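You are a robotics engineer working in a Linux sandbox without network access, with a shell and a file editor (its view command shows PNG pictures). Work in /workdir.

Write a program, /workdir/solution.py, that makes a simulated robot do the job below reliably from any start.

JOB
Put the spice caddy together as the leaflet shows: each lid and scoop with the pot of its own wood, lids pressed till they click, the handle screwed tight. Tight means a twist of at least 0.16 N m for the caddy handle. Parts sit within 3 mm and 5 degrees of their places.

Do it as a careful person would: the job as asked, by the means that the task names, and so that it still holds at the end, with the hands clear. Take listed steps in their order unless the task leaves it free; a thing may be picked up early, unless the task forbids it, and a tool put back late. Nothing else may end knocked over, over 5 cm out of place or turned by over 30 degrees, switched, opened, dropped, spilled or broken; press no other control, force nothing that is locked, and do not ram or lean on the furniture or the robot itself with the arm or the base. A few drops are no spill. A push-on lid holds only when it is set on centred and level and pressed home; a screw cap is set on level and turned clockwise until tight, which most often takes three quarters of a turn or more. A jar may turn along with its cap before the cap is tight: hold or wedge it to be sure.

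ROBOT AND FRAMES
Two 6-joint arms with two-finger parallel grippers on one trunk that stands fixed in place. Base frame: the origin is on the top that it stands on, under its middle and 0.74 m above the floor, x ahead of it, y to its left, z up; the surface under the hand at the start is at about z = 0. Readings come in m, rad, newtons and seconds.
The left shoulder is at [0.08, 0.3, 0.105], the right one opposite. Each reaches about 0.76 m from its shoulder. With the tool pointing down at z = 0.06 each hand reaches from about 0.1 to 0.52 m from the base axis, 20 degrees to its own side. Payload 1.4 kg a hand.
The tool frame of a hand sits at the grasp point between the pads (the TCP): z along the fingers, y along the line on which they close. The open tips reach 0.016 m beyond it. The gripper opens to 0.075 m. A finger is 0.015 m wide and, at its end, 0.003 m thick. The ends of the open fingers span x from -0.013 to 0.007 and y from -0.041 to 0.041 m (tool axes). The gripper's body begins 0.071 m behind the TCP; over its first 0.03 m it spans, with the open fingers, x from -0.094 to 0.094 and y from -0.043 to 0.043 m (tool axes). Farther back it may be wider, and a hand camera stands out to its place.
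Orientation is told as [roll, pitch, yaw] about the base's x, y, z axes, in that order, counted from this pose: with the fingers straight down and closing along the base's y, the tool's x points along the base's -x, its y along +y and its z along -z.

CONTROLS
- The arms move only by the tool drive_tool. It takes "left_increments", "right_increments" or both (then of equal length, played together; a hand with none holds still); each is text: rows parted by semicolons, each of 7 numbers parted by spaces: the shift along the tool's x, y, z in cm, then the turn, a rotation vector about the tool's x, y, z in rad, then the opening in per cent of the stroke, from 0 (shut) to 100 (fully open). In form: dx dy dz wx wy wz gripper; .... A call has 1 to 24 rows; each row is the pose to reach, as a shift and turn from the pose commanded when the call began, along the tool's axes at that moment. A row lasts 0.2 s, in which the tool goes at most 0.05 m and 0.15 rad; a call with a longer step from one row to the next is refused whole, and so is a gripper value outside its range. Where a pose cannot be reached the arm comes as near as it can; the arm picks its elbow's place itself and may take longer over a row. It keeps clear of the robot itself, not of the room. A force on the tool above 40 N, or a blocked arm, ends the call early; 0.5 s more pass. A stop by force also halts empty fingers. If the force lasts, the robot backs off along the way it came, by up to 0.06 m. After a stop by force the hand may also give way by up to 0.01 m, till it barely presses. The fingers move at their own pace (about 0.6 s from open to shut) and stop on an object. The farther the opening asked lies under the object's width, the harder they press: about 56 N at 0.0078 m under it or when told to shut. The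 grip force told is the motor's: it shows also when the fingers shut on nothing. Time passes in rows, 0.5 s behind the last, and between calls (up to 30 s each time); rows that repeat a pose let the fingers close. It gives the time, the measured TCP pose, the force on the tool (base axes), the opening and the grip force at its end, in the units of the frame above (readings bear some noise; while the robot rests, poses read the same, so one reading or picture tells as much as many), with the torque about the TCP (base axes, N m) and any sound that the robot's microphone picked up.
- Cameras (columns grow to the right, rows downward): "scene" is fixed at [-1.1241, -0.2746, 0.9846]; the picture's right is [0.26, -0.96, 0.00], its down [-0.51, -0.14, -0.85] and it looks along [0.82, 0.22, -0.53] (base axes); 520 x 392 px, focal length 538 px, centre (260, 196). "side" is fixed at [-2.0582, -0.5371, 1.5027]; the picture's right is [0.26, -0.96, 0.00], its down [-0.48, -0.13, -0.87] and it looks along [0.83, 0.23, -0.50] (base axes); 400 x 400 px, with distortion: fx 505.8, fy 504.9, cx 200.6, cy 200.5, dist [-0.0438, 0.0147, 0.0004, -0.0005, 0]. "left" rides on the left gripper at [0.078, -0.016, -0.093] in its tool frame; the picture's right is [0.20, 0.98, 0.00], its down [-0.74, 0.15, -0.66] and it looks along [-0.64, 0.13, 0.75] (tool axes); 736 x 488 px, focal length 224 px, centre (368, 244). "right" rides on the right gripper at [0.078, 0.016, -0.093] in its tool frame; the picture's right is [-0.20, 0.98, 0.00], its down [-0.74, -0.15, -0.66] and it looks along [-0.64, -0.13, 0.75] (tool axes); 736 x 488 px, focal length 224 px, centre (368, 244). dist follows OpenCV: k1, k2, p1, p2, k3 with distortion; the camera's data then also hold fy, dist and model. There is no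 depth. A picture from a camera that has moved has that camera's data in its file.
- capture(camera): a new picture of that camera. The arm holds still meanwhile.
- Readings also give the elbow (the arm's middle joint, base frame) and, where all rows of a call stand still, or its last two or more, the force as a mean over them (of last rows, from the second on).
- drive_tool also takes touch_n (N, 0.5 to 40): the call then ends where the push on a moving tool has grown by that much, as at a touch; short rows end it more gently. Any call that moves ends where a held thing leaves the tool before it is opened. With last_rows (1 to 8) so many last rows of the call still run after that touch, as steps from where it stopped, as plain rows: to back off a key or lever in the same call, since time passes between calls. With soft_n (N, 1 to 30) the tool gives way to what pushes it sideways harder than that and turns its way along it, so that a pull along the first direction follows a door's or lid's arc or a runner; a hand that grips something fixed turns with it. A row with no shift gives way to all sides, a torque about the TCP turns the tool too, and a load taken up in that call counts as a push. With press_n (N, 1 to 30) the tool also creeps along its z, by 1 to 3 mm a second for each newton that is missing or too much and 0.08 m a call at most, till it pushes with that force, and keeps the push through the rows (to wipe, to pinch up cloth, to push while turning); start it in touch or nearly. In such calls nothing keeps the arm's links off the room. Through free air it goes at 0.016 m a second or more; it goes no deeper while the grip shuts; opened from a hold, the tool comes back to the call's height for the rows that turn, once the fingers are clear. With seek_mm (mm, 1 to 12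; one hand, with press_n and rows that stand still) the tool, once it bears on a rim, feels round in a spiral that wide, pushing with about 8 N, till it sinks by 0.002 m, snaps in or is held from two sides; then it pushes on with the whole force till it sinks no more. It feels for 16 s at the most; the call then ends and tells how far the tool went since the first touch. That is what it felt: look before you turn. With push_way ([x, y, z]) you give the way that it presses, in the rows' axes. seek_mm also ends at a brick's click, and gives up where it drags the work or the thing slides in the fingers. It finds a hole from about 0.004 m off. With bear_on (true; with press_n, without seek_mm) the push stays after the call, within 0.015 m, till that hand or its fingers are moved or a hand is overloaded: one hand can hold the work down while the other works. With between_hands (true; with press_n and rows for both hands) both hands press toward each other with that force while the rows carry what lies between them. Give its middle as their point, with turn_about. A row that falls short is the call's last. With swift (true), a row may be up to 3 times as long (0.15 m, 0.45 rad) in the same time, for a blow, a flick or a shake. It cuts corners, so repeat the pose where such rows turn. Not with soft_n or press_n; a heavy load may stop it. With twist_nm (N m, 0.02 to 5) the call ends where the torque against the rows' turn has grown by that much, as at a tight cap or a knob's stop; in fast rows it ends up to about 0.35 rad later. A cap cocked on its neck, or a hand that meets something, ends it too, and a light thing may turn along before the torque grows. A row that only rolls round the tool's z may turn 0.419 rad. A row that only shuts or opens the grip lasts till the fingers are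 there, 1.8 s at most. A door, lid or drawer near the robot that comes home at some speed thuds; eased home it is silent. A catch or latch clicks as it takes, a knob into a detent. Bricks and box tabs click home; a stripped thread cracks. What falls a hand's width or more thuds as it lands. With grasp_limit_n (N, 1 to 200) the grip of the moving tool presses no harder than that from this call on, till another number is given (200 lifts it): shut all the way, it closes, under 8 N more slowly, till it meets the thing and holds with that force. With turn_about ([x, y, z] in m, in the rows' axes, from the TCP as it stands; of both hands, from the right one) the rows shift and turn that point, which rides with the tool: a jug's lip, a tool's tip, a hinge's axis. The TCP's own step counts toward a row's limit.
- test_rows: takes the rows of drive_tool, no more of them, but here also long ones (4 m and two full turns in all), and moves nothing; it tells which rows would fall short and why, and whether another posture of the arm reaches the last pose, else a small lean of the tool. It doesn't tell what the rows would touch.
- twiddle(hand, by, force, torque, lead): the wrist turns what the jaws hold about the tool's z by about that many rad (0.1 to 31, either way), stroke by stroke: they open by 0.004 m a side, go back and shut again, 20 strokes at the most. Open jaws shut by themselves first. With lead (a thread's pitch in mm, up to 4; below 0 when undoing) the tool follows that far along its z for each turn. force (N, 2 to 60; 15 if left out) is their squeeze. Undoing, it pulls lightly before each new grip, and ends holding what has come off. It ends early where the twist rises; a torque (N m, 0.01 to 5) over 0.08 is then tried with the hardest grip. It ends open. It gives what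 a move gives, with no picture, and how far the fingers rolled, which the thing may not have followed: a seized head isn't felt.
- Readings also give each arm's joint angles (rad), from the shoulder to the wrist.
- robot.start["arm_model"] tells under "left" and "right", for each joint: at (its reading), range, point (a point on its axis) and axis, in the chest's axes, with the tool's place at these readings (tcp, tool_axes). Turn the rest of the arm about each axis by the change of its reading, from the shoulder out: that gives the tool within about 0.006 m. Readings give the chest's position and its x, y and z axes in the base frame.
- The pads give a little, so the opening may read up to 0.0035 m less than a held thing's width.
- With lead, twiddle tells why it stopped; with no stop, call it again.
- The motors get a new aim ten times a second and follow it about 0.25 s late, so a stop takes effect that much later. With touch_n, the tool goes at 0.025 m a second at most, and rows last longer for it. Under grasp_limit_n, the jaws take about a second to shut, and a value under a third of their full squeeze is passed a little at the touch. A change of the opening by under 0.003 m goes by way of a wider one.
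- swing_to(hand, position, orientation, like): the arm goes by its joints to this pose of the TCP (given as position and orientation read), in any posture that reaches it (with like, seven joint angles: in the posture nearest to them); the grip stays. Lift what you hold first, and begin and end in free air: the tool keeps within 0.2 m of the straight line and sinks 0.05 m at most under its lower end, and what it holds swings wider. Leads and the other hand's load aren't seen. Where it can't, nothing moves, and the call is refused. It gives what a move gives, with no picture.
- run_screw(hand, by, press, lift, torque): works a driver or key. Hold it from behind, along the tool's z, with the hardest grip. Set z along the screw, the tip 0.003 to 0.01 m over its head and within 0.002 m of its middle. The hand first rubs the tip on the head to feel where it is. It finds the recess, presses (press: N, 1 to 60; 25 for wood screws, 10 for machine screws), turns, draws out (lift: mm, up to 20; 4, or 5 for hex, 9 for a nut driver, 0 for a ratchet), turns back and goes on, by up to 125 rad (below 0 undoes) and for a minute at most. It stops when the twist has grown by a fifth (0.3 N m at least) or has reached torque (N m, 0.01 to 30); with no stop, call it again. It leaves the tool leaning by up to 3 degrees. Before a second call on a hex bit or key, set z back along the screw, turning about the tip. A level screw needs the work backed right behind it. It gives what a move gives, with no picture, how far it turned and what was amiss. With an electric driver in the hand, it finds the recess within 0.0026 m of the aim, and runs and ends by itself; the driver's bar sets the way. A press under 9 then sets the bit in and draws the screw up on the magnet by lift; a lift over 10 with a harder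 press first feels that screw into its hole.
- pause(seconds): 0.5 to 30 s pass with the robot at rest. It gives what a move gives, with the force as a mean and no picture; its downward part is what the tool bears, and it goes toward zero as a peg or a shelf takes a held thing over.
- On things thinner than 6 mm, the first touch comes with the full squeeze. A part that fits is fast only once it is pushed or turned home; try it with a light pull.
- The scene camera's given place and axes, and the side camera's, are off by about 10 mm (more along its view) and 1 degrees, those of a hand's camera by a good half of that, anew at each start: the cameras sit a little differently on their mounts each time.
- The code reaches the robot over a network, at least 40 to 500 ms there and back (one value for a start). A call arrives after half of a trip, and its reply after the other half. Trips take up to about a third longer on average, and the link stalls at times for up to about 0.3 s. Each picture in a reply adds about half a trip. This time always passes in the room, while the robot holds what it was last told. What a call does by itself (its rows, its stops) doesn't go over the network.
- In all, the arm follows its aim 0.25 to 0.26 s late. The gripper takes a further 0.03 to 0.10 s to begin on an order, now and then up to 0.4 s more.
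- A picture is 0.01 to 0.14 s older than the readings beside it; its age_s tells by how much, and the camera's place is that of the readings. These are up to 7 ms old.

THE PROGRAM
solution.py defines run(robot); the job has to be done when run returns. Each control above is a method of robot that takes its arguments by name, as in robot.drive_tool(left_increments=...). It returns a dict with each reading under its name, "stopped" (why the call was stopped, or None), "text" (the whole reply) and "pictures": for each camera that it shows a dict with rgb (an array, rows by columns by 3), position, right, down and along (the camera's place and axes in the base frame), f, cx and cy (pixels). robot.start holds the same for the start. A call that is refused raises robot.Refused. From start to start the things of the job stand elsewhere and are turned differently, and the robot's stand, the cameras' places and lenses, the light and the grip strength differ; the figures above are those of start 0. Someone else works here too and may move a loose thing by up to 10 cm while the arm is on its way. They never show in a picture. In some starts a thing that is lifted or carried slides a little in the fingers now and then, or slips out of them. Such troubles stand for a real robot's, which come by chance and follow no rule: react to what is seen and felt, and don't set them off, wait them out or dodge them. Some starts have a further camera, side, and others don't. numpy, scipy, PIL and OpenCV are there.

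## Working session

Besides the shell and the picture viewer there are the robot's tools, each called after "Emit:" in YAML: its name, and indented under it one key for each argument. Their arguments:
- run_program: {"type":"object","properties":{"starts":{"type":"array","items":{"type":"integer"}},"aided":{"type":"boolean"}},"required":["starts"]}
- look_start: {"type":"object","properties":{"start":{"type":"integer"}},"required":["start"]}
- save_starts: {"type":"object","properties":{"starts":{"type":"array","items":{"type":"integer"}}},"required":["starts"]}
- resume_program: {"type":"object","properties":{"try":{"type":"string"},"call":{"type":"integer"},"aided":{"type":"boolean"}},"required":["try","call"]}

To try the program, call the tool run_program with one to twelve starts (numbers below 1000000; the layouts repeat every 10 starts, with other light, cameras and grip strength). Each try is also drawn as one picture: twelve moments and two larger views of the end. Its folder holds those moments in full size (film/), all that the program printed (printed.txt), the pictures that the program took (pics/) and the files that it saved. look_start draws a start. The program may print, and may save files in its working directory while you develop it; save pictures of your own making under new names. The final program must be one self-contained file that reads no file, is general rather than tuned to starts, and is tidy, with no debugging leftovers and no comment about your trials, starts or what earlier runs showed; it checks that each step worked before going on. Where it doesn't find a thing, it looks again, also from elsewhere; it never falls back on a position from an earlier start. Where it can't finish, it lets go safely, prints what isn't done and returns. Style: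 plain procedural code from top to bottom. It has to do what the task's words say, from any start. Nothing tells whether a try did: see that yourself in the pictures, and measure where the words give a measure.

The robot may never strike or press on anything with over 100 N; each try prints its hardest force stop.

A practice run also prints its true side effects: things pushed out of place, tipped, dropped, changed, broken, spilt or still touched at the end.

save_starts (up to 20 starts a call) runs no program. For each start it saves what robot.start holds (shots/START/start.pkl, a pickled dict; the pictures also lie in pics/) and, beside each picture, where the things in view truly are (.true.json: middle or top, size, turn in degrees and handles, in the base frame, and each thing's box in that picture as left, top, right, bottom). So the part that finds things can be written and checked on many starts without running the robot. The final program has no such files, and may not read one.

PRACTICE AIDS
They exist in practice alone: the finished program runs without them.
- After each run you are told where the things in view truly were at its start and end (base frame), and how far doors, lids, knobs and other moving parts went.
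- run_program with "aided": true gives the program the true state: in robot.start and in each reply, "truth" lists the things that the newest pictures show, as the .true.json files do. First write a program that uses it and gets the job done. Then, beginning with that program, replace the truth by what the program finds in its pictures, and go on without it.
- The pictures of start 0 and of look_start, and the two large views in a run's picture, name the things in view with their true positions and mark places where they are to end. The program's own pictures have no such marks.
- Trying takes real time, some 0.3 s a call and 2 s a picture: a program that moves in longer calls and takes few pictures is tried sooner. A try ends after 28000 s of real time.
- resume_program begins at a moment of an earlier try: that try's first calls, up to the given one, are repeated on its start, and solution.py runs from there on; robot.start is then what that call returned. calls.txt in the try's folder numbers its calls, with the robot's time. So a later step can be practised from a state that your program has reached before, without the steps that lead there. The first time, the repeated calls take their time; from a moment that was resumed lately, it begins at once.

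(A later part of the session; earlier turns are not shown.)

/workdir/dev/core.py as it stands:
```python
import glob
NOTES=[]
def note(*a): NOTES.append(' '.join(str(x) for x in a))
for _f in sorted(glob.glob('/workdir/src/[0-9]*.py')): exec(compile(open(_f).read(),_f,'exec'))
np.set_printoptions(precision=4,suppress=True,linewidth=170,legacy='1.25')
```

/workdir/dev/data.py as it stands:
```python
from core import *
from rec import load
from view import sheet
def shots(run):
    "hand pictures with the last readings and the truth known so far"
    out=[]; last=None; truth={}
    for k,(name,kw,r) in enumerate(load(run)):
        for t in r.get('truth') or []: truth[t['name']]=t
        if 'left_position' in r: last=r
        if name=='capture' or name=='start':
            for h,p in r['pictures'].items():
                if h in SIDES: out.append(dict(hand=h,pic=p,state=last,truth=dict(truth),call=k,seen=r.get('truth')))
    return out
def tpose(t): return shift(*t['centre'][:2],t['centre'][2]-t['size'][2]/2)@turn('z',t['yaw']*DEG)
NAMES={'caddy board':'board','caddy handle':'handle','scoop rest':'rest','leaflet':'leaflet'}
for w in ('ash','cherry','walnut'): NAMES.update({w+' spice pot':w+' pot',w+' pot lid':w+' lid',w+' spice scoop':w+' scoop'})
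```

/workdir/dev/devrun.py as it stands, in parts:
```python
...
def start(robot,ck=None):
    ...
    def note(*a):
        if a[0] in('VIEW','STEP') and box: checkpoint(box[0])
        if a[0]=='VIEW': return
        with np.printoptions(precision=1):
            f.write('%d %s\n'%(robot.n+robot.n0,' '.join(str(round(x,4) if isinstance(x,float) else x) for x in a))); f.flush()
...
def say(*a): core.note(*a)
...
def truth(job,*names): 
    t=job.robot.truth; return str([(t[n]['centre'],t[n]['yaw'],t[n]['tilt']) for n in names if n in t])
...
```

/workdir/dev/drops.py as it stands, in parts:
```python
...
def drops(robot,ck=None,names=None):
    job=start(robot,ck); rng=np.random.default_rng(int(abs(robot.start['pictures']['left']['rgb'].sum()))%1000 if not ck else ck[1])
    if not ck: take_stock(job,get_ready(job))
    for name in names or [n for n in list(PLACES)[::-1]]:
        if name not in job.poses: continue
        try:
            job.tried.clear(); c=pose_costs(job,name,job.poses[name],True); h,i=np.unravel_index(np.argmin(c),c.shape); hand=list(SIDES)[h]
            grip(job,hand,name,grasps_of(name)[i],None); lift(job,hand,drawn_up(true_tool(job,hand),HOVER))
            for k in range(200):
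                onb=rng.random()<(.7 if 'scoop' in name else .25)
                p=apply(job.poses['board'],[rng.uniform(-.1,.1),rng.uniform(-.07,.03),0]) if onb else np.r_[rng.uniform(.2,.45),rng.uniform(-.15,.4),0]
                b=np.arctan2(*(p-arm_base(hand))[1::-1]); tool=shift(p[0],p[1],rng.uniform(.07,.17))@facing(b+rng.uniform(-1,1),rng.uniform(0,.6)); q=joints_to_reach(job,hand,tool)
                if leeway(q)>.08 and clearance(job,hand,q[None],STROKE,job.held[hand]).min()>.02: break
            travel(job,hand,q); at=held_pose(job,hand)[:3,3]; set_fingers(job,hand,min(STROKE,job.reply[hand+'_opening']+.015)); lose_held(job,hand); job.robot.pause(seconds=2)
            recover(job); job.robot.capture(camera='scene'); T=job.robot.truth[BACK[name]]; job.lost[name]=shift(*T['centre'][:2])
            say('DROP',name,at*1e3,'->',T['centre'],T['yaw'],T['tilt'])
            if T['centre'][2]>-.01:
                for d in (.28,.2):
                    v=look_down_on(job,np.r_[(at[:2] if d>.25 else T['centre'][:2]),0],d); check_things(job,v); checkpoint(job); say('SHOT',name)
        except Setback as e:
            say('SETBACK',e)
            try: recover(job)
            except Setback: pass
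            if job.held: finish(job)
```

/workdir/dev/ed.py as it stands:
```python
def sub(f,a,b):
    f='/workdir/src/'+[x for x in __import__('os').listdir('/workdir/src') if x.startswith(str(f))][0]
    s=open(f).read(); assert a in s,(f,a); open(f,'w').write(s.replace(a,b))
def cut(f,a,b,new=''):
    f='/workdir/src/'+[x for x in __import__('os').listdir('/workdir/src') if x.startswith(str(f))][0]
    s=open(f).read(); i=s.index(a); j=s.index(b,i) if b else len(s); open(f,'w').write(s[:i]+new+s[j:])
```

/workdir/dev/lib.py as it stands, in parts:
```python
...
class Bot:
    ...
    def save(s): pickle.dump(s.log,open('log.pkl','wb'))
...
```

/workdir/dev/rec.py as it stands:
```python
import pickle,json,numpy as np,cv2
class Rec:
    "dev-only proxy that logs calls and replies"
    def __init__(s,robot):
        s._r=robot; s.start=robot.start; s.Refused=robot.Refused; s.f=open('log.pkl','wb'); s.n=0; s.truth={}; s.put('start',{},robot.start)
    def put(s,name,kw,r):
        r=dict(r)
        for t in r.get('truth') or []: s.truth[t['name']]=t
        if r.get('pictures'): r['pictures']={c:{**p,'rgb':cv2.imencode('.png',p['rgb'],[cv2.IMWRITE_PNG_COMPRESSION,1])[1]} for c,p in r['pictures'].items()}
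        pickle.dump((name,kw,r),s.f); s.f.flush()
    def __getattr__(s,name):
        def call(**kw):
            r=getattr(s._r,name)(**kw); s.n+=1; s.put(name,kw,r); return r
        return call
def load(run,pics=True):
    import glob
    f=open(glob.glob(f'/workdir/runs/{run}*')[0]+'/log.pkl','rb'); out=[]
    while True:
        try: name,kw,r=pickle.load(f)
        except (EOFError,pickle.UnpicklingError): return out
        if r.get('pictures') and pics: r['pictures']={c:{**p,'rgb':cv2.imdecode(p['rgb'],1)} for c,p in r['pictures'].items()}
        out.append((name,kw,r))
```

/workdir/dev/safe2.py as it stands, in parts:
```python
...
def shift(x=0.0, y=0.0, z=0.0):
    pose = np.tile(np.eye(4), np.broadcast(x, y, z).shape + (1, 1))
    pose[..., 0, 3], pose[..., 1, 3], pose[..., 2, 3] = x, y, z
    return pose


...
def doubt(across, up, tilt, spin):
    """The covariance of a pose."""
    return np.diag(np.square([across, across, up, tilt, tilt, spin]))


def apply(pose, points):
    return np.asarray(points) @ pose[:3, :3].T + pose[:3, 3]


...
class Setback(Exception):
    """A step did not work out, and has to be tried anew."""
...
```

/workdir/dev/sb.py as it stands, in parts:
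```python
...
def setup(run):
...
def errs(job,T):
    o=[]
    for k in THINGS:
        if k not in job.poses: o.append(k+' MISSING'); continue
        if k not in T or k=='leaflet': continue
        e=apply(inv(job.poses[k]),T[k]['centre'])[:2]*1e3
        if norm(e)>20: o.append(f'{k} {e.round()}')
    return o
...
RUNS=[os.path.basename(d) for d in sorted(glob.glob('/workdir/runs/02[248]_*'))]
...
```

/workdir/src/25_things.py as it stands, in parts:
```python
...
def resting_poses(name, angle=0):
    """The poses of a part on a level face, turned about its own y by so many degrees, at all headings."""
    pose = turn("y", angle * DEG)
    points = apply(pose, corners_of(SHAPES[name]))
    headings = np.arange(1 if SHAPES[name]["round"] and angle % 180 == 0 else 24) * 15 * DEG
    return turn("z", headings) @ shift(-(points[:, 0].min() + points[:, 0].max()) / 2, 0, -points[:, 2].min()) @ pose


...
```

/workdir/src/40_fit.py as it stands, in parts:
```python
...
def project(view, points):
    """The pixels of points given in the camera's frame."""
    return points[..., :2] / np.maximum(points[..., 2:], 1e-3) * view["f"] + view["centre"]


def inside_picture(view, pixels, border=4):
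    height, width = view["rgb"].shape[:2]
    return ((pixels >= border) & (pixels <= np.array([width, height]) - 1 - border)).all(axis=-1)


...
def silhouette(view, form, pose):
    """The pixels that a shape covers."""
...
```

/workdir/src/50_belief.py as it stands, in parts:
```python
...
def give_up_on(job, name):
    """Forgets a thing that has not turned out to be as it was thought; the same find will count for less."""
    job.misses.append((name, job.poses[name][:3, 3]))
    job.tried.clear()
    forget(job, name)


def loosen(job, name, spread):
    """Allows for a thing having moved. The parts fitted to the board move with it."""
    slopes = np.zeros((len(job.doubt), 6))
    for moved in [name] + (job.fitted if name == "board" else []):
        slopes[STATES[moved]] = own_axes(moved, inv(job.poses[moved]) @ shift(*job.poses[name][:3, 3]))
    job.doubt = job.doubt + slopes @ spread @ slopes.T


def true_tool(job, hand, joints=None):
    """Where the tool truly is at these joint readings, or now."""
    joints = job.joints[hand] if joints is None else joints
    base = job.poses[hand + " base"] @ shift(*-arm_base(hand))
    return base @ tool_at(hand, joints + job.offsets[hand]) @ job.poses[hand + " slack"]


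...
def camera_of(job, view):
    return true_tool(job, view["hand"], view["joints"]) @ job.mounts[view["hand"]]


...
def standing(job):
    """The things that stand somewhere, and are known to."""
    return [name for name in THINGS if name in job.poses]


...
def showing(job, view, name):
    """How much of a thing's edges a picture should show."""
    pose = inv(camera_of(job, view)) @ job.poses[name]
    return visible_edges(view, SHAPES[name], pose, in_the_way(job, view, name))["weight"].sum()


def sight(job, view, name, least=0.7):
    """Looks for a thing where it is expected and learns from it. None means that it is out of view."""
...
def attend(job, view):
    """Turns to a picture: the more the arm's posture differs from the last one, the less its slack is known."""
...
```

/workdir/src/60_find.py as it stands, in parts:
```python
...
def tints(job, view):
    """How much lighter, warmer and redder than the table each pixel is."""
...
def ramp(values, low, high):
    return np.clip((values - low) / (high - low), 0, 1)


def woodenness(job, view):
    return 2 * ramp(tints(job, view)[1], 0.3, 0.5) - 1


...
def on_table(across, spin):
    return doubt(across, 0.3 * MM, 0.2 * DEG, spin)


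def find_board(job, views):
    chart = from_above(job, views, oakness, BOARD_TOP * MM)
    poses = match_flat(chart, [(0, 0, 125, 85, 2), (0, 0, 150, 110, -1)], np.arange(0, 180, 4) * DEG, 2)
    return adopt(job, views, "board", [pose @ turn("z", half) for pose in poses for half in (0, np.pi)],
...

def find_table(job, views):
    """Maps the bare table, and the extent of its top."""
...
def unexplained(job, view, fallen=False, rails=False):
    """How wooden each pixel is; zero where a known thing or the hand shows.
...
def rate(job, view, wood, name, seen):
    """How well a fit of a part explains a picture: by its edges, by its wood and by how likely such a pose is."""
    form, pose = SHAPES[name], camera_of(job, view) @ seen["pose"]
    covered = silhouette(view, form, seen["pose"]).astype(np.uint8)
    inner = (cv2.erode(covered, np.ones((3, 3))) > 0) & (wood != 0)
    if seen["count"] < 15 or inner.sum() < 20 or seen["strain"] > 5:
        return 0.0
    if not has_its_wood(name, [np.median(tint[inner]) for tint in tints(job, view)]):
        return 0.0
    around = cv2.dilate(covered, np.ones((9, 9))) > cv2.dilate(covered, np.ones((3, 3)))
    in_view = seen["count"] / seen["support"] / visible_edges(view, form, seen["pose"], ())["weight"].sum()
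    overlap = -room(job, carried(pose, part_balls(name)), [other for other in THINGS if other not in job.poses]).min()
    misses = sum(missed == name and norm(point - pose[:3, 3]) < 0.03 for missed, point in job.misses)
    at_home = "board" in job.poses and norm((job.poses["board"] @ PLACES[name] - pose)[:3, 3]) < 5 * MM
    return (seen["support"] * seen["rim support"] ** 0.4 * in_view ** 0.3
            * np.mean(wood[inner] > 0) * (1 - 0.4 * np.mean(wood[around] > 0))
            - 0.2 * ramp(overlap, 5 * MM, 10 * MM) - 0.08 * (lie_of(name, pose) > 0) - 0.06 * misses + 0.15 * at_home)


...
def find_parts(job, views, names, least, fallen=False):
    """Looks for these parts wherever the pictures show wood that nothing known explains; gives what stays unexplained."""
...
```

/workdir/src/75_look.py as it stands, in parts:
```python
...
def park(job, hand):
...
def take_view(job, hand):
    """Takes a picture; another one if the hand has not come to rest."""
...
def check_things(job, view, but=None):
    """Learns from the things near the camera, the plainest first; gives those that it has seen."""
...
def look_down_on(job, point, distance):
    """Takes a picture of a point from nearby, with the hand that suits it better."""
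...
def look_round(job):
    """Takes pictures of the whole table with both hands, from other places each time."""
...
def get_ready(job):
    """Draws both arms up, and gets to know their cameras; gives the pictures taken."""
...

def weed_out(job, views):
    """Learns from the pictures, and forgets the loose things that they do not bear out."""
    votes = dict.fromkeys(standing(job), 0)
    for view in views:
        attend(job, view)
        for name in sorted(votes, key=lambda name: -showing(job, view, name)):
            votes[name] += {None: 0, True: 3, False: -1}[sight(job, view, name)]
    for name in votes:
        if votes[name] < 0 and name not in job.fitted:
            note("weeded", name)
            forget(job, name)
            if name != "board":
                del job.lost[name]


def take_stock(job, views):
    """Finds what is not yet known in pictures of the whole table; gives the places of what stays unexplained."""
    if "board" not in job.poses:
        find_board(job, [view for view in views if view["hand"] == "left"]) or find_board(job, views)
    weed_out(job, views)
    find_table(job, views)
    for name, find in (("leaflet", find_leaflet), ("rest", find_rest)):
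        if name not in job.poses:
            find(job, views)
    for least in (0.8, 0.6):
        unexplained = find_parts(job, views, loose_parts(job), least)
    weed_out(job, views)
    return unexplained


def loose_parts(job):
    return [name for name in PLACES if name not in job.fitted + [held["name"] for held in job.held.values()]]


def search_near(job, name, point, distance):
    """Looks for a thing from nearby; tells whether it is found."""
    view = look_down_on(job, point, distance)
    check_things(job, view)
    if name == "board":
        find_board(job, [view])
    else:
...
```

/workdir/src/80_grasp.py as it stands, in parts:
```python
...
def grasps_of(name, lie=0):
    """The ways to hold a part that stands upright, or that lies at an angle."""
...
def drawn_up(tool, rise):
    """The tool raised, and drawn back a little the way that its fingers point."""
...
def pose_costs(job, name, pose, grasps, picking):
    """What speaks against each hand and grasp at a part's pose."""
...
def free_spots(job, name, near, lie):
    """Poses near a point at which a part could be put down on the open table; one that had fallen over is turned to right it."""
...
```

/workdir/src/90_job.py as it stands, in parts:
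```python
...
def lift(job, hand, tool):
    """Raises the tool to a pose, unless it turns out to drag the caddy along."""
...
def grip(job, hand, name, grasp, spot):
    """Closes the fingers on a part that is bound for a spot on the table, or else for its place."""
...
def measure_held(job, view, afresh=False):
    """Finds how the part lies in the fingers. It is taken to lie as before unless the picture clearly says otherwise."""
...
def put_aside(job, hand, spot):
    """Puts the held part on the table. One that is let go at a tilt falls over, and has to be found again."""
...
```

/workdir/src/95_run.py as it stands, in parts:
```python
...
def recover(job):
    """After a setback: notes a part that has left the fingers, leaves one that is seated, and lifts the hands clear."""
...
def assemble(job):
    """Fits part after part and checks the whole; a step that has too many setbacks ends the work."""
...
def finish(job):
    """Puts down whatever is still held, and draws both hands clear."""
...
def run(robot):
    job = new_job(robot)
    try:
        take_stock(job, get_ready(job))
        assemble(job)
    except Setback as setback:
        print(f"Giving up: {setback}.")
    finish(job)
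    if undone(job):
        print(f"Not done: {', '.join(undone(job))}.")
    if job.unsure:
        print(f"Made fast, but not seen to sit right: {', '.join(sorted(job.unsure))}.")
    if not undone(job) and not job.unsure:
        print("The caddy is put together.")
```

```bash
cd /workdir/dev; export OMP_NUM_THREADS=1 OPENBLAS_NUM_THREADS=1; mkdir -p /tmp/sc; cat > sb1.py <<'E'
"cache the state before the last weed_out"
from sb import *
real=core.weed_out
for run in RUNS:
    job,views,T=setup(run); NOTES.clear(); k=[0]; job.robot=None
    def w(job,views):
        k[0]+=1
        if k[0]==2: pickle.dump((job,[{a:b for a,b in v.items() if a!='tints'} for v in views],T),open(f'/tmp/sc/{run}.pkl','wb')); return []
        return real(job,views)
    core.weed_out=w; take_stock(job,views)
    print(run[-3:],[n for n in THINGS if n not in job.poses],[x[6:] for x in NOTES if x.startswith('found') and float(x.split()[-3])<.8],flush=True)
E
timeout 575 python sb1.py
```

```text
t50 [] []
t53 [] ['ash scoop 0.62 0.3 0', 'ash pot 0.71 0.41 0', 'cherry pot 0.61 0.64 0']
t55 [] []
t56 [] []
t57 [] ['cherry scoop 0.61 0.33 0']
t58 [] ['ash scoop 0.73 0.34 0', 'ash pot 0.79 0.59 0']
t59 [] []
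t70 [] []
t71 [] []
t72 [] []
t73 [] ['ash scoop 0.79 0.31 0']
t74 [] ['walnut lid 0.73 0.29 0']
t75 [] []
t76 [] ['walnut pot 0.78 0.31 0', 'ash scoop 0.71 0.32 0']
t77 [] []
t78 ['ash scoop'] ['ash lid 0.73 0.41 0', 'ash pot 0.69 0.96 0']
t79 [] []
101 [] []
102 [] []
103 [] []
106 [] ['ash scoop 0.74 0.32 0']
107 [] ['ash pot 0.79 0.48 0']
```

```bash
cd /workdir/dev; export OMP_NUM_THREADS=1 OPENBLAS_NUM_THREADS=1; cat > sb2.py <<'E'
from sb import *
def resid(job,T):
    ns=[n for n in standing(job) if n in T and n!='leaflet']; A=np.array([job.poses[n][:2,3] for n in ns]); B=np.array([T[n]['centre'][:2] for n in ns]); w=np.ones(len(ns))
    for _ in range(5):
        a,b=A-w@A/w.sum(),B-w@B/w.sum(); U,_,Vt=np.linalg.svd((a.T*w)@b); e=norm(a@U@Vt-b,axis=1)*1e3; w=1/(1+(e/4)**2)
    return 'med %.1f max %2.0f miss %d'%(np.median(e),e.max(),13-len(standing(job)))
def shake(job,a,t):
    for h in SIDES: job.doubt[STATES[h],STATES[h]]+=a*OFFSET_DOUBT; job.doubt[STATES[h+' base'],STATES[h+' base']]+=a*BASE_DOUBT
    for n in standing(job): loosen(job,n,on_table(t,t/.12))
for run in RUNS:
    o=[]
    for var in sys.argv[1:]:
        job,views,T=pickle.load(open(f'/tmp/sc/{run}.pkl','rb'))
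        if var=='b': shake(job,.5,.006)
        if var=='c': shake(job,.5,.006); views=sorted(views,key=lambda v:-sum(showing(job,v,n)>20 for n in standing(job)))
        weed_out(job,views); o.append(resid(job,T))
    print(run[-3:],' | '.join(o),flush=True)
E
timeout 578 python sb2.py a b c
```

```text
t50 med 1.7 max  5 miss 0 | med 1.4 max  5 miss 1 | med 1.8 max  5 miss 0
t53 med 2.3 max 18 miss 3 | med 3.4 max 29 miss 0 | med 1.3 max  4 miss 0
t55 med 0.8 max  1 miss 0 | med 0.8 max  1 miss 0 | med 0.7 max  1 miss 0
t56 med 1.4 max  3 miss 0 | med 1.4 max  3 miss 0 | med 1.5 max  3 miss 0
t57 med 0.9 max  2 miss 0 | med 0.9 max  2 miss 0 | med 0.9 max  2 miss 0
t58 med 0.9 max  2 miss 0 | med 1.0 max  2 miss 0 | med 1.4 max  2 miss 0
t59 med 1.1 max  2 miss 0 | med 1.1 max  2 miss 0 | med 1.1 max  2 miss 0
t70 med 1.8 max  5 miss 1 | med 2.0 max  5 miss 1 | med 1.9 max  5 miss 1
t71 med 0.8 max  2 miss 0 | med 0.8 max  2 miss 0 | med 0.9 max  2 miss 0
t72 med 1.3 max  3 miss 0 | med 1.3 max  3 miss 0 | med 1.3 max  3 miss 0
t73 med 1.5 max  4 miss 0 | med 1.5 max  4 miss 0 | med 1.6 max  3 miss 0
t74 med 1.0 max  3 miss 0 | med 0.9 max  2 miss 0 | med 1.0 max  2 miss 0
t75 med 0.9 max  1 miss 0 | med 0.9 max  1 miss 0 | med 0.8 max  1 miss 0
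t76 med 1.3 max  3 miss 0 | med 1.4 max  3 miss 0 | med 0.9 max  2 miss 0
t77 med 1.1 max  2 miss 1 | med 1.1 max  2 miss 1 | med 1.1 max  2 miss 0
t78 med 1.5 max 669 miss 1 | med 1.2 max 669 miss 2 | med 1.6 max 668 miss 1
t79 med 1.1 max  2 miss 0 | med 1.1 max  2 miss 1 | med 1.3 max  3 miss 0
101 med 1.1 max  3 miss 0 | med 1.2 max  3 miss 0 | med 1.0 max  2 miss 0
102 med 1.6 max  3 miss 0 | med 1.6 max  3 miss 0 | med 1.5 max  3 miss 0
103 med 1.5 max  4 miss 0 | med 1.6 max  4 miss 0 | med 1.7 max  4 miss 0
106 med 1.5 max  3 miss 0 | med 1.5 max  3 miss 0 | med 1.1 max  2 miss 0
107 med 1.0 max  2 miss 0 | med 1.0 max  2 miss 0 | med 1.0 max  2 miss 0
```

```bash
cd /workdir/dev; export OMP_NUM_THREADS=1 OPENBLAS_NUM_THREADS=1; cat > t9.py <<'E'
from sb import *
run=[r for r in RUNS if r[-2:] in sys.argv[1:]][0]
job,views,T=setup(run); NOTES.clear(); real=core.rate
def R(job,v,w,n,seen):
    s=real(job,v,w,n,seen); P=camera_of(job,v)@seen['pose']
    if n.startswith('ash') and s>.5: print(v['call'],n,'%.2f s%.2f r%.2f n%d'%(s,seen['support'],seen['rim support'],seen['count']),(P[:2,3]*100).round())
    return s
core.rate=R; take_stock(job,views); print({n:T[n]['centre'] for n in T if 'ash' in n},errs(job,T))
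E
python t9.py 78;  python t9.py 53
```

```text
12 ash lid 0.59 s1.00 r1.00 n60 [ 4. 14.]
0 ash lid 0.73 s1.00 r1.00 n16 [68. 35.]
8 ash pot 0.53 s0.67 r0.72 n29 [69. 35.]
8 ash lid 0.62 s0.75 r1.00 n18 [68. 35.]
14 ash pot 0.60 s0.76 r0.66 n31 [69. 35.]
10 ash lid 0.61 s0.71 r1.00 n28 [68. 35.]
18 ash pot 0.74 s0.82 r0.98 n48 [69. 36.]
12 ash lid 0.59 s1.00 r1.00 n60 [ 4. 14.]
0 ash lid 0.73 s1.00 r1.00 n16 [68. 35.]
18 ash pot 0.57 s0.71 r0.89 n36 [68. 35.]
22 ash pot 0.69 s0.84 r1.00 n24 [69. 36.]
{'ash pot': [0.679, 0.351, 0.025], 'ash scoop': [0.319, -0.067, 0.007], 'ash lid': [0.039, 0.144, 0.016]} ['ash lid [-642. -207.]', 'ash scoop MISSING']
22 ash lid 1.00 s1.00 r1.00 n57 [ -2. -11.]
24 ash scoop 0.60 s0.78 r0.98 n72 [23. -9.]
22 ash scoop 0.75 s0.77 r1.00 n60 [ 21. -10.]
22 ash scoop 0.75 s0.77 r1.00 n60 [ 21. -10.]
20 ash scoop 0.69 s0.76 r1.00 n26 [21. -8.]
20 ash scoop 0.72 s0.79 r1.00 n27 [21. -8.]
14 ash scoop 0.66 s0.75 r0.84 n70 [ 21. -11.]
0 ash pot 0.71 s0.97 r1.00 n23 [68. 33.]
14 ash scoop 0.67 s0.76 r0.86 n71 [ 21. -11.]
10 ash scoop 0.62 s0.74 r0.73 n45 [ 21. -11.]
10 ash scoop 0.63 s0.74 r0.74 n46 [ 21. -11.]
8 ash pot 0.55 s0.66 r0.68 n29 [68. 33.]
10 ash pot 0.60 s0.68 r0.74 n55 [68. 33.]
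20 ash pot 0.78 s0.80 r0.94 n21 [72. 38.]
22 ash pot 0.65 s0.80 r0.76 n34 [69. 33.]
18 ash pot 0.51 s0.63 r0.79 n41 [79. 45.]
24 ash scoop 0.62 s0.80 r0.98 n73 [23. -9.]
0 ash pot 0.71 s0.97 r1.00 n23 [68. 33.]
{'ash pot': [0.677, 0.343, 0.025], 'ash scoop': [0.222, -0.102, 0.007], 'ash lid': [-0.001, -0.125, 0.016]} ['cherry pot MISSING', 'walnut lid MISSING', 'cherry scoop MISSING']
```

```bash
cd /workdir/dev; export OMP_NUM_THREADS=1 OPENBLAS_NUM_THREADS=1; cat > t9.py <<'E'
from sb import *
tiles=[]
for r,n in (('78','ash lid'),('78','ash scoop'),('53','ash scoop'),('70','cherry scoop'),('57','cherry scoop'),('74','walnut lid'),('76','ash scoop')):
    run=[x for x in RUNS if x[-2:]==r][0]; job,views,T=pickle.load(open(f'/tmp/sc/{run}.pkl','rb')); t=T[n]
    P=job.poses['board']@inv(tpose(T['board'])); c=apply(shift(*(job.poses['board']-tpose(T['board']))[:2,3]),t['centre']); job.poses.pop(n,None)
    vs=[(norm(camera_of(job,v)[:3,3]-c),k) for k,v in enumerate(views) for u in [project(v,apply(inv(camera_of(job,v)),c))] if inside_picture(v,u,15) and not silhouette(v,v['fingers'],inv(job.mounts[v['hand']]))[int(u[1]),int(u[0])]]
    col=[]
    for d,k in sorted(vs)[:2]:
        v=views[k]; u=project(v,apply(inv(camera_of(job,v)),c)); w=unexplained(job,v,False,True); M=np.array([[-2.2,0,100+2.2*u[0]],[0,-2.2,100+2.2*u[1]]])
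        col+=[cv2.warpAffine(x,M,(200,200)) for x in (v['rgb'].astype(np.uint8),np.dstack([127+120*w]*3).astype(np.uint8))]
    tiles.append(np.vstack((col*2)[:4]))
from PIL import Image; Image.fromarray(np.hstack(tiles)).save('/workdir/pics/m.png')
E
python t9.py
```

```text
(no output)
```

View /workdir/pics/m.png

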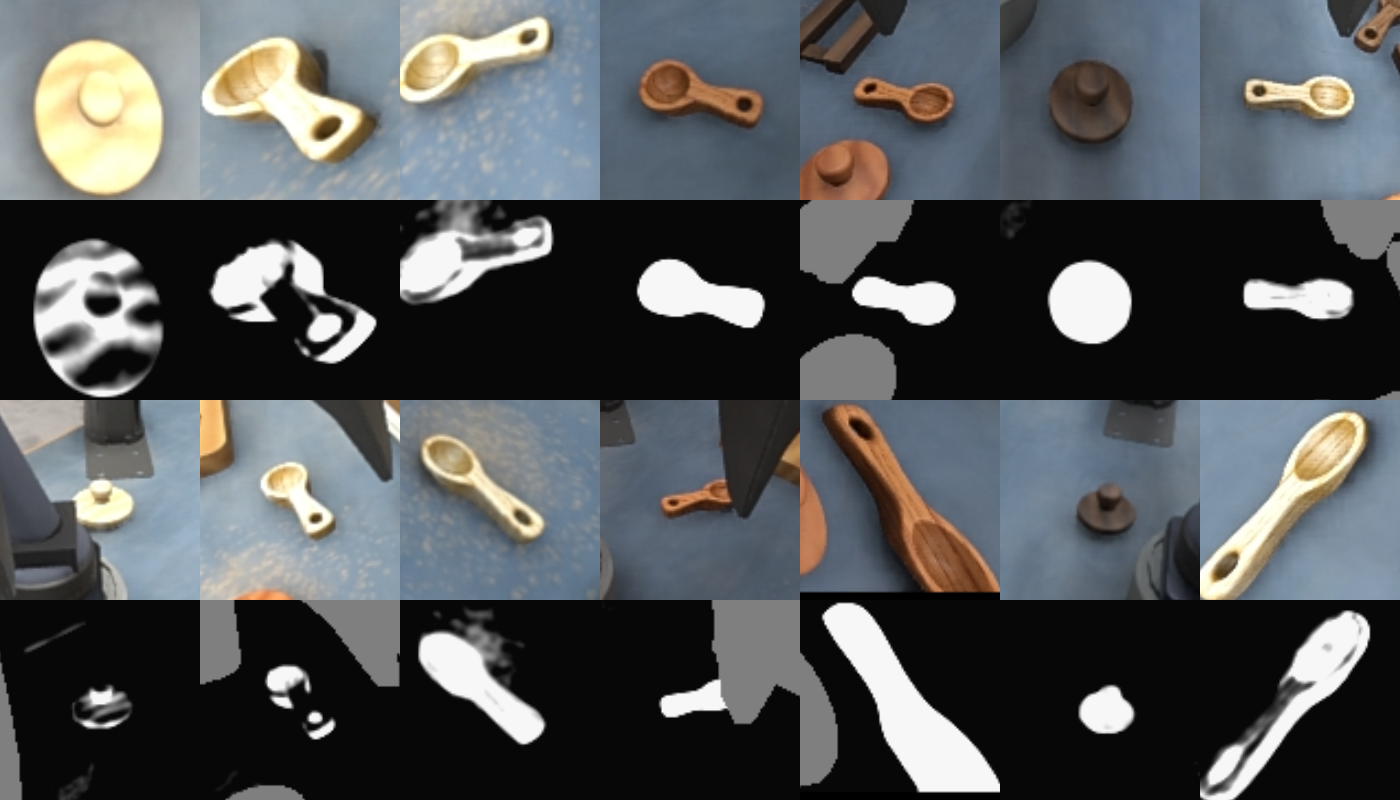

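```bash
cd /workdir/dev; export OMP_NUM_THREADS=1 OPENBLAS_NUM_THREADS=1; cat > e.py <<'E'
from ed import *
sub(60,'''    return 2 * ramp(tints(job, view)[1], 0.3, 0.5) - 1
''','''    glare = ramp(cv2.GaussianBlur(view["rgb"][..., 0], (0, 0), 0.7), 220, 250)  # pales the light woods
    return 2 * ramp(tints(job, view)[1] + 0.25 * glare, 0.3, 0.5) - 1
''')
sub(60,'''seen["rim support"] ** 0.4 * in_view ** 0.3
''','''seen["rim support"] ** 0.4 * in_view ** 0.2 * (1 - np.exp(-seen["count"] / 12))
''')
cut(75,'def weed_out',None,'''def weed_out(job, views):
    """Learns from the pictures, the richest first, and forgets the loose things that they do not bear out; gives their places."""
    votes, places = dict.fromkeys(standing(job), 0), []
    for view in sorted(views, key=lambda view: -sum(showing(job, view, name) > 20 for name in votes)):
        attend(job, view)
        for name in sorted(votes, key=lambda name: -showing(job, view, name)):
            votes[name] += {None: 0, True: 3, False: -1}[sight(job, view, name)]
    for name in votes:
        if votes[name] <= 0 and name in ["board", *loose_parts(job)]:
            note("weeded", name)
            places.append(job.poses[name][:3, 3])
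            give_up_on(job, name)
            if name != "board":
                del job.lost[name]
    return places


def loose_parts(job):
    return [name for name in PLACES if name not in job.fitted + [held["name"] for held in job.held.values()]]


def search_near(job, point, distance):
    """Looks from nearby for the things that are missing."""
    view = look_down_on(job, point * [1, 1, 0], distance)
    check_things(job, view)
    if "board" not in job.poses:
        find_board(job, [view])
    for least in (0.8, 0.62):
        find_parts(job, [view], loose_parts(job), least, fallen=True)


def take_stock(job, views, wanted):
    """Finds what is not yet known in pictures of the whole table; while a wanted thing is missing, looks closer at what is unexplained."""
    if "board" not in job.poses:
        find_board(job, [view for view in views if view["hand"] == "left"]) or find_board(job, views)
    weed_out(job, views)
    find_table(job, views)
    for name, find in (("leaflet", find_leaflet), ("rest", find_rest)):
        if name not in job.poses:
            find(job, views)
    for least in (0.8, 0.6):
        unexplained = find_parts(job, views, loose_parts(job), least)
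    for hand in SIDES:  # early fits, with few things known, may have been misleading
        job.doubt[STATES[hand], STATES[hand]] += OFFSET_DOUBT / 2
        job.doubt[STATES[hand + " base"], STATES[hand + " base"]] += BASE_DOUBT / 2
    for name in standing(job):
        if name not in job.fitted:
            loosen(job, name, on_table(6 * MM, 3 * DEG))
    points, visited = weed_out(job, views) + unexplained, []
    if "board" in job.poses:
        points += list(apply(job.poses["board"], [(-0.07, -0.02, 0), (0.07, -0.02, 0)]))
    for point in points:
        if not set(wanted) <= set(job.poses) and all(norm(point - other) > 0.06 for other in visited):
            visited.append(point)
            with suppress(Setback):
                search_near(job, point, 0.2)


def search(job, name):
    """Finds a thing anew: round where it last was, then all over the table."""
    for distance in (0.28, 0.2, 0.33):
        if name in job.lost and name not in job.poses:
            with suppress(Setback):
                search_near(job, job.lost[name][:3, 3], distance)
    if name not in job.poses:
        for hand in SIDES:
            park(job, hand)
        take_stock(job, look_round(job), [name])
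    if name not in job.poses:
        raise Setback(f"the {name} is not to be found")
''')
sub(95,'take_stock(job, get_ready(job))','take_stock(job, get_ready(job), PLACES)')
E
python e.py; sed -i 's/take_stock(job,views)/take_stock(job,views,[])/' sb.py; sed -i 's/take_stock(job,get_ready(job))/take_stock(job,get_ready(job),PLACES)/; s/pose_costs(job,name,job.poses\[name\],True)/pose_costs(job,name,job.poses[name],grasps_of(name),True)/' drops.py; timeout 560 python sb.py 78 53 70 57 74 76 58 06 07 77
```

```text
53 [] [] 45
57 [] [] 40
58 [] [] 27
70 ['cherry scoop MISSING'] ['weeded cherry scoop'] 31
74 [] [] 19
76 [] [] 31
77 [] [] 21
78 [] [] 32
06 [] [] 30
07 [] [] 28
```

```bash
cd /workdir/dev; cat > flip.py <<'E'
"dev: topple parts on purpose, then do the job"
from devrun import *
from data import NAMES
BACK={v:k for k,v in NAMES.items()}
def topple(job,name,angles):
    G=grasps_of(name); here=pose_costs(job,name,job.poses[name],G,True); plans=[]
    for s in free_spots(job,name,job.poses[name][:3,3],0)[::(8 if 'scoop' in name else 1)*3]:
        for a in angles:
            for P in resting_poses(name,a)[::3]:
                P=shift(*s[:2,3],.008)@P; c=here+pose_costs(job,name,P,G,False); plans.append((c.min(),c,P))
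    c,C,P=min(plans,key=lambda p:p[0]); h,i=np.unravel_index(np.argmin(C),C.shape); hand=list(SIDES)[h]; say('TOPPLE',name,c,hand,i)
    if not np.isfinite(c): return
    grip(job,hand,name,G[i],P); lift(job,hand,drawn_up(true_tool(job,hand),HOVER)); measure_held(job,take_view(job,hand),True); put_aside(job,hand,P)
    job.robot.capture(camera='scene'); say('TOPPLED',name,truth(job,BACK[name])); job.detours.clear()
def flip(robot,todo,only=False):
    job=start(robot); take_stock(job,get_ready(job),PLACES)
    for name,angles in todo:
        try:
            if name not in job.poses: search(job,name)
            topple(job,name,angles)
        except Setback as e:
            say('SETBACK (toppling)',e); recover(job)
            if job.held: finish(job)
    if only:
        for n in [n for n in PLACES if n not in [t[0] for t in todo]]: pass
        real=core.undone; core.undone=lambda job:[n for n in real(job) if n in [t[0] for t in todo]]; core.check_caddy=lambda job:None
    try: assemble(job)
    except Setback as e: say('GIVE UP',e)
    finish(job); say('END')
E
cat > /workdir/solution.py <<'E'
import sys; sys.path.insert(0,'/workdir/dev')
from flip import flip
def run(robot): flip(robot,[(w+' scoop',(105,-100)) for w in ('ash','cherry','walnut')],True)
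E
```

```text
(no output)
```

Emit:
run_program:
  starts: [111,114,117]
  aided: true

```text
start 111: the program ran to its end; ended at 2982 s after 874 calls; force stops 0; side effects: none; picture: runs/029_start111/film.png
truly, at the start (base frame, m): caddy board middle [0.357, 0.199, 0.017], turned -91.0 degrees; ash spice pot middle [0.333, 0.426, 0.025], turned 156.0 degrees; ash spice scoop middle [0.17, -0.025, 0.007], turned -119.0 degrees; cherry spice pot middle [0.16, 0.487, 0.025], turned -161.0 degrees; cherry spice scoop middle [0.285, -0.256, 0.007], turned 140.0 degrees; walnut spice pot middle [0.215, 0.631, 0.025], turned 115.0 degrees; walnut spice scoop middle [0.223, 0.132, 0.007], turned 122.0 degrees; ash pot lid middle [0.564, -0.063, 0.016], turned -101.0 degrees; cherry pot lid middle [0.384, 0.013, 0.016], turned 116.0 degrees; walnut pot lid middle [0.488, -0.27, 0.016], turned -142.0 degrees; caddy handle middle [0.385, 0.544, 0.056], turned -165.0 degrees; leaflet middle [0.571, 0.304, 0.133], turned -92.0 degrees; oiled scoop middle [0.341, -0.543, 0.024], turned 0.0 degrees; scoop rest middle [0.266, -0.08, 0.007], turned -90.0 degrees; oiled spoon middle [0.158, -0.531, 0.02], turned 0.0 degrees; oiled scoop middle [0.341, -0.634, 0.024], turned 0.0 degrees
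truly, at the end (base frame, m): caddy board middle [0.357, 0.199, 0.017], turned -91.0 degrees; ash spice pot middle [0.333, 0.426, 0.025], turned 156.0 degrees; ash spice scoop middle [0.153, -0.094, 0.007], turned -18.0 degrees; cherry spice pot middle [0.16, 0.487, 0.025], turned -161.0 degrees; cherry spice scoop middle [0.239, 0.368, 0.007], turned -115.0 degrees; walnut spice pot middle [0.215, 0.631, 0.025], turned 115.0 degrees; walnut spice scoop middle [0.144, -0.15, 0.007], turned 165.0 degrees; ash pot lid middle [0.564, -0.063, 0.016], turned -101.0 degrees; cherry pot lid middle [0.384, 0.013, 0.016], turned 116.0 degrees; walnut pot lid middle [0.488, -0.27, 0.016], turned -142.0 degrees; caddy handle middle [0.385, 0.544, 0.056], turned -165.0 degrees; oiled spoon middle [0.158, -0.531, 0.02], turned 0.0 degrees; oiled scoop middle [0.341, -0.543, 0.024], turned 0.0 degrees; oiled spoon middle [0.158, -0.6, 0.02], turned 0.0 degrees; oiled spoon rest middle [0.162, -0.635, 0.007], turned -90.0 degrees; scoop rest middle [0.266, -0.08, 0.007], turned -90.0 degrees
Trying again: no hand can take the ash scoop to its place.
Trying again: no hand can take the ash scoop to its place.
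Trying again: no hand can take the ash scoop to its place.
Trying again: no hand can take the ash scoop to its place.
Trying again: the ash scoop is not to be found.
Trying again: the ash scoop is not where it was.
Trying again: the ash scoop is not to be found.
Trying again: the ash scoop is not to be found.
Trying again: the ash scoop is not to be found.
Trying again: the ash scoop is not to be found.
Trying again: the ash scoop is not to be found.
Trying again: the ash scoop is not to be found.
Trying again: the ash scoop is not to be found.
Trying again: the ash scoop is not to be found.
Trying again: the ash scoop is not to be found.

start 114: the program ran to its end; ended at 2867 s after 796 calls; force stops 0; side effects: none; picture: runs/029_start114/film.png
truly, at the start (base frame, m): caddy board middle [0.378, 0.251, 0.017], turned -88.0 degrees; ash spice pot middle [0.379, 0.466, 0.025], turned 27.0 degrees; ash spice scoop middle [0.455, -0.253, 0.007], turned 118.0 degrees; cherry spice pot middle [0.529, 0.523, 0.025], turned -146.0 degrees; cherry spice scoop middle [0.213, 0.116, 0.007], turned 179.0 degrees; walnut spice pot middle [0.216, 0.24, 0.025], turned -170.0 degrees; walnut spice scoop middle [0.359, -0.176, 0.007], turned -99.0 degrees; ash pot lid middle [0.44, -0.147, 0.016], turned 146.0 degrees; cherry pot lid middle [0.424, 0.003, 0.016], turned -40.0 degrees; walnut pot lid middle [0.075, -0.082, 0.016], turned -30.0 degrees; caddy handle middle [0.254, 0.432, 0.056], turned 166.0 degrees; oiled scoop middle [0.341, -0.543, 0.024], turned 0.0 degrees; scoop rest middle [0.266, -0.08, 0.007], turned -90.0 degrees; oiled spoon middle [0.158, -0.531, 0.02], turned 0.0 degrees; oiled scoop middle [0.341, -0.634, 0.024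], turned 0.0 degrees; oiled scoop rest middle [0.336, -0.635, 0.007], turned -90.0 degrees
truly, at the end (base frame, m): caddy board middle [0.378, 0.251, 0.017], turned -88.0 degrees; ash spice pot middle [0.379, 0.466, 0.025], turned 27.0 degrees; ash spice scoop middle [0.318, 0.33, 0.024], turned -89.0 degrees; cherry spice pot middle [0.529, 0.523, 0.025], turned -146.0 degrees; cherry spice scoop middle [0.256, 0.542, 0.007], turned -84.0 degrees; walnut spice pot middle [0.216, 0.24, 0.025], turned -170.0 degrees; walnut spice scoop middle [0.363, -0.125, 0.007], turned -78.0 degrees; ash pot lid middle [0.442, -0.147, 0.016], turned 147.0 degrees; cherry pot lid middle [0.424, 0.003, 0.016], turned -40.0 degrees; walnut pot lid middle [0.075, -0.082, 0.016], turned -30.0 degrees; caddy handle middle [0.254, 0.432, 0.056], turned 166.0 degrees; oiled spoon middle [0.158, -0.531, 0.02], turned 0.0 degrees; oiled scoop middle [0.341, -0.543, 0.024], turned 0.0 degrees; oiled spoon middle [0.158, -0.6, 0.02], turned 0.0 degrees; oiled spoon rest middle [0.162, -0.635, 0.007], turned -90.0 degrees; oiled scoop middle [0.341, -0.634, 0.024], turned 0.0 degrees
Trying again: no hand can take the cherry scoop to its place.
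Trying again: no hand can take the cherry scoop to its place.
Trying again: no hand can take the cherry scoop to its place.
Trying again: no hand can take the cherry scoop to its place.
Trying again: the cherry scoop is not to be found.
Trying again: the cherry scoop is not to be found.
Trying again: the cherry scoop is not where it was.
Trying again: the cherry scoop is not to be found.
Trying again: the cherry scoop is not to be found.
Trying again: the cherry scoop is not to be found.
Trying again: the cherry scoop is not to be found.
Trying again: the cherry scoop is not to be found.
Trying again: the cherry scoop is not to be found.
Trying again: the cherry scoop is not to be found.
Trying again: the cherry scoop is not to be found.

start 117: the program ran to its end; ended at 3264 s after 901 calls; force stops 0; side effects: none; picture: runs/029_start117/film.png
truly, at the start (base frame, m): caddy board middle [0.332, 0.231, 0.017], turned -93.0 degrees; ash spice pot middle [0.352, 0.689, 0.025], turned 32.0 degrees; ash spice scoop middle [0.493, -0.194, 0.007], turned -43.0 degrees; cherry spice pot middle [0.454, 0.43, 0.025], turned 52.0 degrees; cherry spice scoop middle [0.186, 0.035, 0.007], turned -180.0 degrees; walnut spice pot middle [0.261, 0.423, 0.025], turned -1.0 degrees; walnut spice scoop middle [0.197, -0.181, 0.007], turned -165.0 degrees; ash pot lid middle [0.572, -0.058, 0.016], turned -165.0 degrees; cherry pot lid middle [0.189, 0.098, 0.016], turned 176.0 degrees; walnut pot lid middle [0.378, 0.027, 0.016], turned -66.0 degrees; caddy handle middle [0.162, 0.234, 0.056], turned 94.0 degrees; leaflet middle [0.607, 0.248, 0.133], turned -91.0 degrees; oiled scoop middle [0.341, -0.543, 0.024], turned 0.0 degrees; scoop rest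 middle [0.266, -0.08, 0.007], turned -90.0 degrees; oiled spoon middle [0.158, -0.531, 0.02], turned 0.0 degrees; oiled scoop middle [0.341, -0.634, 0.024], turned 0.0 degrees
truly, at the end (base frame, m): caddy board middle [0.332, 0.231, 0.017], turned -93.0 degrees; ash spice pot middle [0.352, 0.689, 0.025], turned 32.0 degrees; ash spice scoop middle [0.143, -0.098, 0.007], turned 84.0 degrees; cherry spice pot middle [0.454, 0.43, 0.025], turned 52.0 degrees; cherry spice scoop middle [0.186, 0.035, 0.007], turned -180.0 degrees; walnut spice pot middle [0.261, 0.423, 0.025], turned -1.0 degrees; walnut spice scoop middle [0.197, -0.181, 0.007], turned -165.0 degrees; ash pot lid middle [0.572, -0.058, 0.016], turned -165.0 degrees; cherry pot lid middle [0.189, 0.098, 0.016], turned 176.0 degrees; walnut pot lid middle [0.378, 0.027, 0.016], turned -66.0 degrees; caddy handle middle [0.162, 0.234, 0.056], turned 94.0 degrees; oiled spoon middle [0.158, -0.531, 0.02], turned 0.0 degrees; oiled scoop middle [0.341, -0.543, 0.024], turned 0.0 degrees; oiled spoon middle [0.158, -0.6, 0.02], turned 0.0 degrees; oiled spoon rest middle [0.162, -0.635, 0.007], turned -90.0 degrees; scoop rest middle [0.266, -0.08, 0.007], turned -90.0 degrees
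Trying again: no hand can take the ash scoop to its place.
Trying again: no hand can take the ash scoop to its place.
Trying again: no hand can take the ash scoop to its place.
Trying again: no hand can take the ash scoop to its place.
Trying again: the ash scoop is not to be found.
Trying again: the ash scoop is not to be found.
Trying again: the ash scoop is not to be found.
Trying again: the ash scoop is not to be found.
Trying again: the ash scoop is not to be found.
Trying again: the ash scoop is not to be found.
Trying again: the ash scoop is not to be found.
Trying again: the ash scoop is not to be found.
Trying again: the ash scoop is not to be found.
Trying again: the ash scoop is not to be found.
Trying again: the ash scoop is not to be found.
```

```bash
cd /workdir; for s in 111 114 117; do echo == $s; grep -E "TOPPL|plan |found|SETBACK" runs/029_start$s/notes.txt | sed -n 11,34p | cut -c1-150; done
```

```text
== 111
24 TOPPLE ash scoop 6.1979 right 31
45 TOPPLED ash scoop [([0.153, -0.094, 0.007], -18.0, 176)]
45 TOPPLE cherry scoop 6.1467 left 31
67 TOPPLED cherry scoop [([0.239, 0.368, 0.007], -115.0, 176)]
67 TOPPLE walnut scoop 9.6697 right 41
89 TOPPLED walnut scoop [([0.144, -0.15, 0.007], 165.0, 176)]
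92 found walnut scoop 0.76 0.34 183
94 found ash scoop 0.68 0.23 183
94 SETBACK no hand can take the ash scoop to its place
100 found ash scoop 0.69 0.2 183
100 SETBACK no hand can take the ash scoop to its place
106 found ash scoop 0.66 0.18 183
106 SETBACK no hand can take the ash scoop to its place
139 found cherry scoop 0.69 0.19 183
159 found ash scoop 0.63 0.33 183
159 SETBACK no hand can take the ash scoop to its place
229 SETBACK the ash scoop is not to be found
280 found ash scoop 0.69 1.05 0
280 plan ash scoop left 5 direct 0.8 0.8 0.1 0.3 0
283 SETBACK the ash scoop is not where it was
348 SETBACK the ash scoop is not to be found
415 SETBACK the ash scoop is not to be found
475 SETBACK the ash scoop is not to be found
539 SETBACK the ash scoop is not to be found
== 114
24 TOPPLE ash scoop 6.3033 left 31
49 TOPPLED ash scoop [([0.107, 0.486, 0.007], -167.0, 176)]
49 TOPPLE cherry scoop 5.9407 left 11
71 TOPPLED cherry scoop [([0.256, 0.542, 0.007], -84.0, 176)]
71 TOPPLE walnut scoop 6.2258 right 11
84 SETBACK (toppling) the right arm was stopped: stopped in row 12 (right hand): the held thing left the tool; the commanded pose is now the measured 
90 found cherry scoop 0.88 0.25 183
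90 found ash scoop 0.72 0.25 183
90 plan ash scoop left 1 (array([ 2. , 67.3]), 85) inf 27.5 0.7 inf 183
111 found ash scoop 0.83 0.22 0
111 plan ash scoop left 15 direct 0.8 0.8 0.0 0.3 0
138 SETBACK no hand can take the cherry scoop to its place
142 found cherry scoop 0.72 0.24 183
142 SETBACK no hand can take the cherry scoop to its place
147 found cherry scoop 0.72 0.17 183
147 SETBACK no hand can take the cherry scoop to its place
155 found cherry scoop 0.63 0.29 183
155 SETBACK no hand can take the cherry scoop to its place
182 found walnut scoop 0.92 0.41 0
230 SETBACK the cherry scoop is not to be found
293 SETBACK the cherry scoop is not to be found
321 found cherry scoop 0.63 0.4 0
321 plan cherry scoop left 3 direct 1.3 1.3 0.0 0.2 0
324 SETBACK the cherry scoop is not where it was
== 117
24 TOPPLE ash scoop 7.8935 right 42
44 TOPPLED ash scoop [([0.143, -0.098, 0.007], 84.0, 176)]
44 TOPPLE cherry scoop inf left 0
44 TOPPLE walnut scoop 8.8567 right 30
45 SETBACK (toppling) the right arm was stopped: stopped in row 13 (right hand): the arm was blocked (arm near the robot's body); the commanded pose i
49 found ash scoop 0.74 0.27 183
49 SETBACK no hand can take the ash scoop to its place
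52 found ash scoop 0.77 0.25 183
52 SETBACK no hand can take the ash scoop to its place
80 found cherry scoop 0.65 0.38 0
84 found cherry scoop 0.81 0.19 0
96 found ash scoop 0.71 0.2 183
96 SETBACK no hand can take the ash scoop to its place
132 found ash scoop 0.65 0.18 183
132 SETBACK no hand can take the ash scoop to its place
198 SETBACK the ash scoop is not to be found
233 found cherry scoop 0.79 0.2 0
266 SETBACK the ash scoop is not to be found
348 SETBACK the ash scoop is not to be found
413 SETBACK the ash scoop is not to be found
448 found cherry scoop 0.73 0.2 0
477 SETBACK the ash scoop is not to be found
564 SETBACK the ash scoop is not to be found
623 SETBACK the ash scoop is not to be found
```

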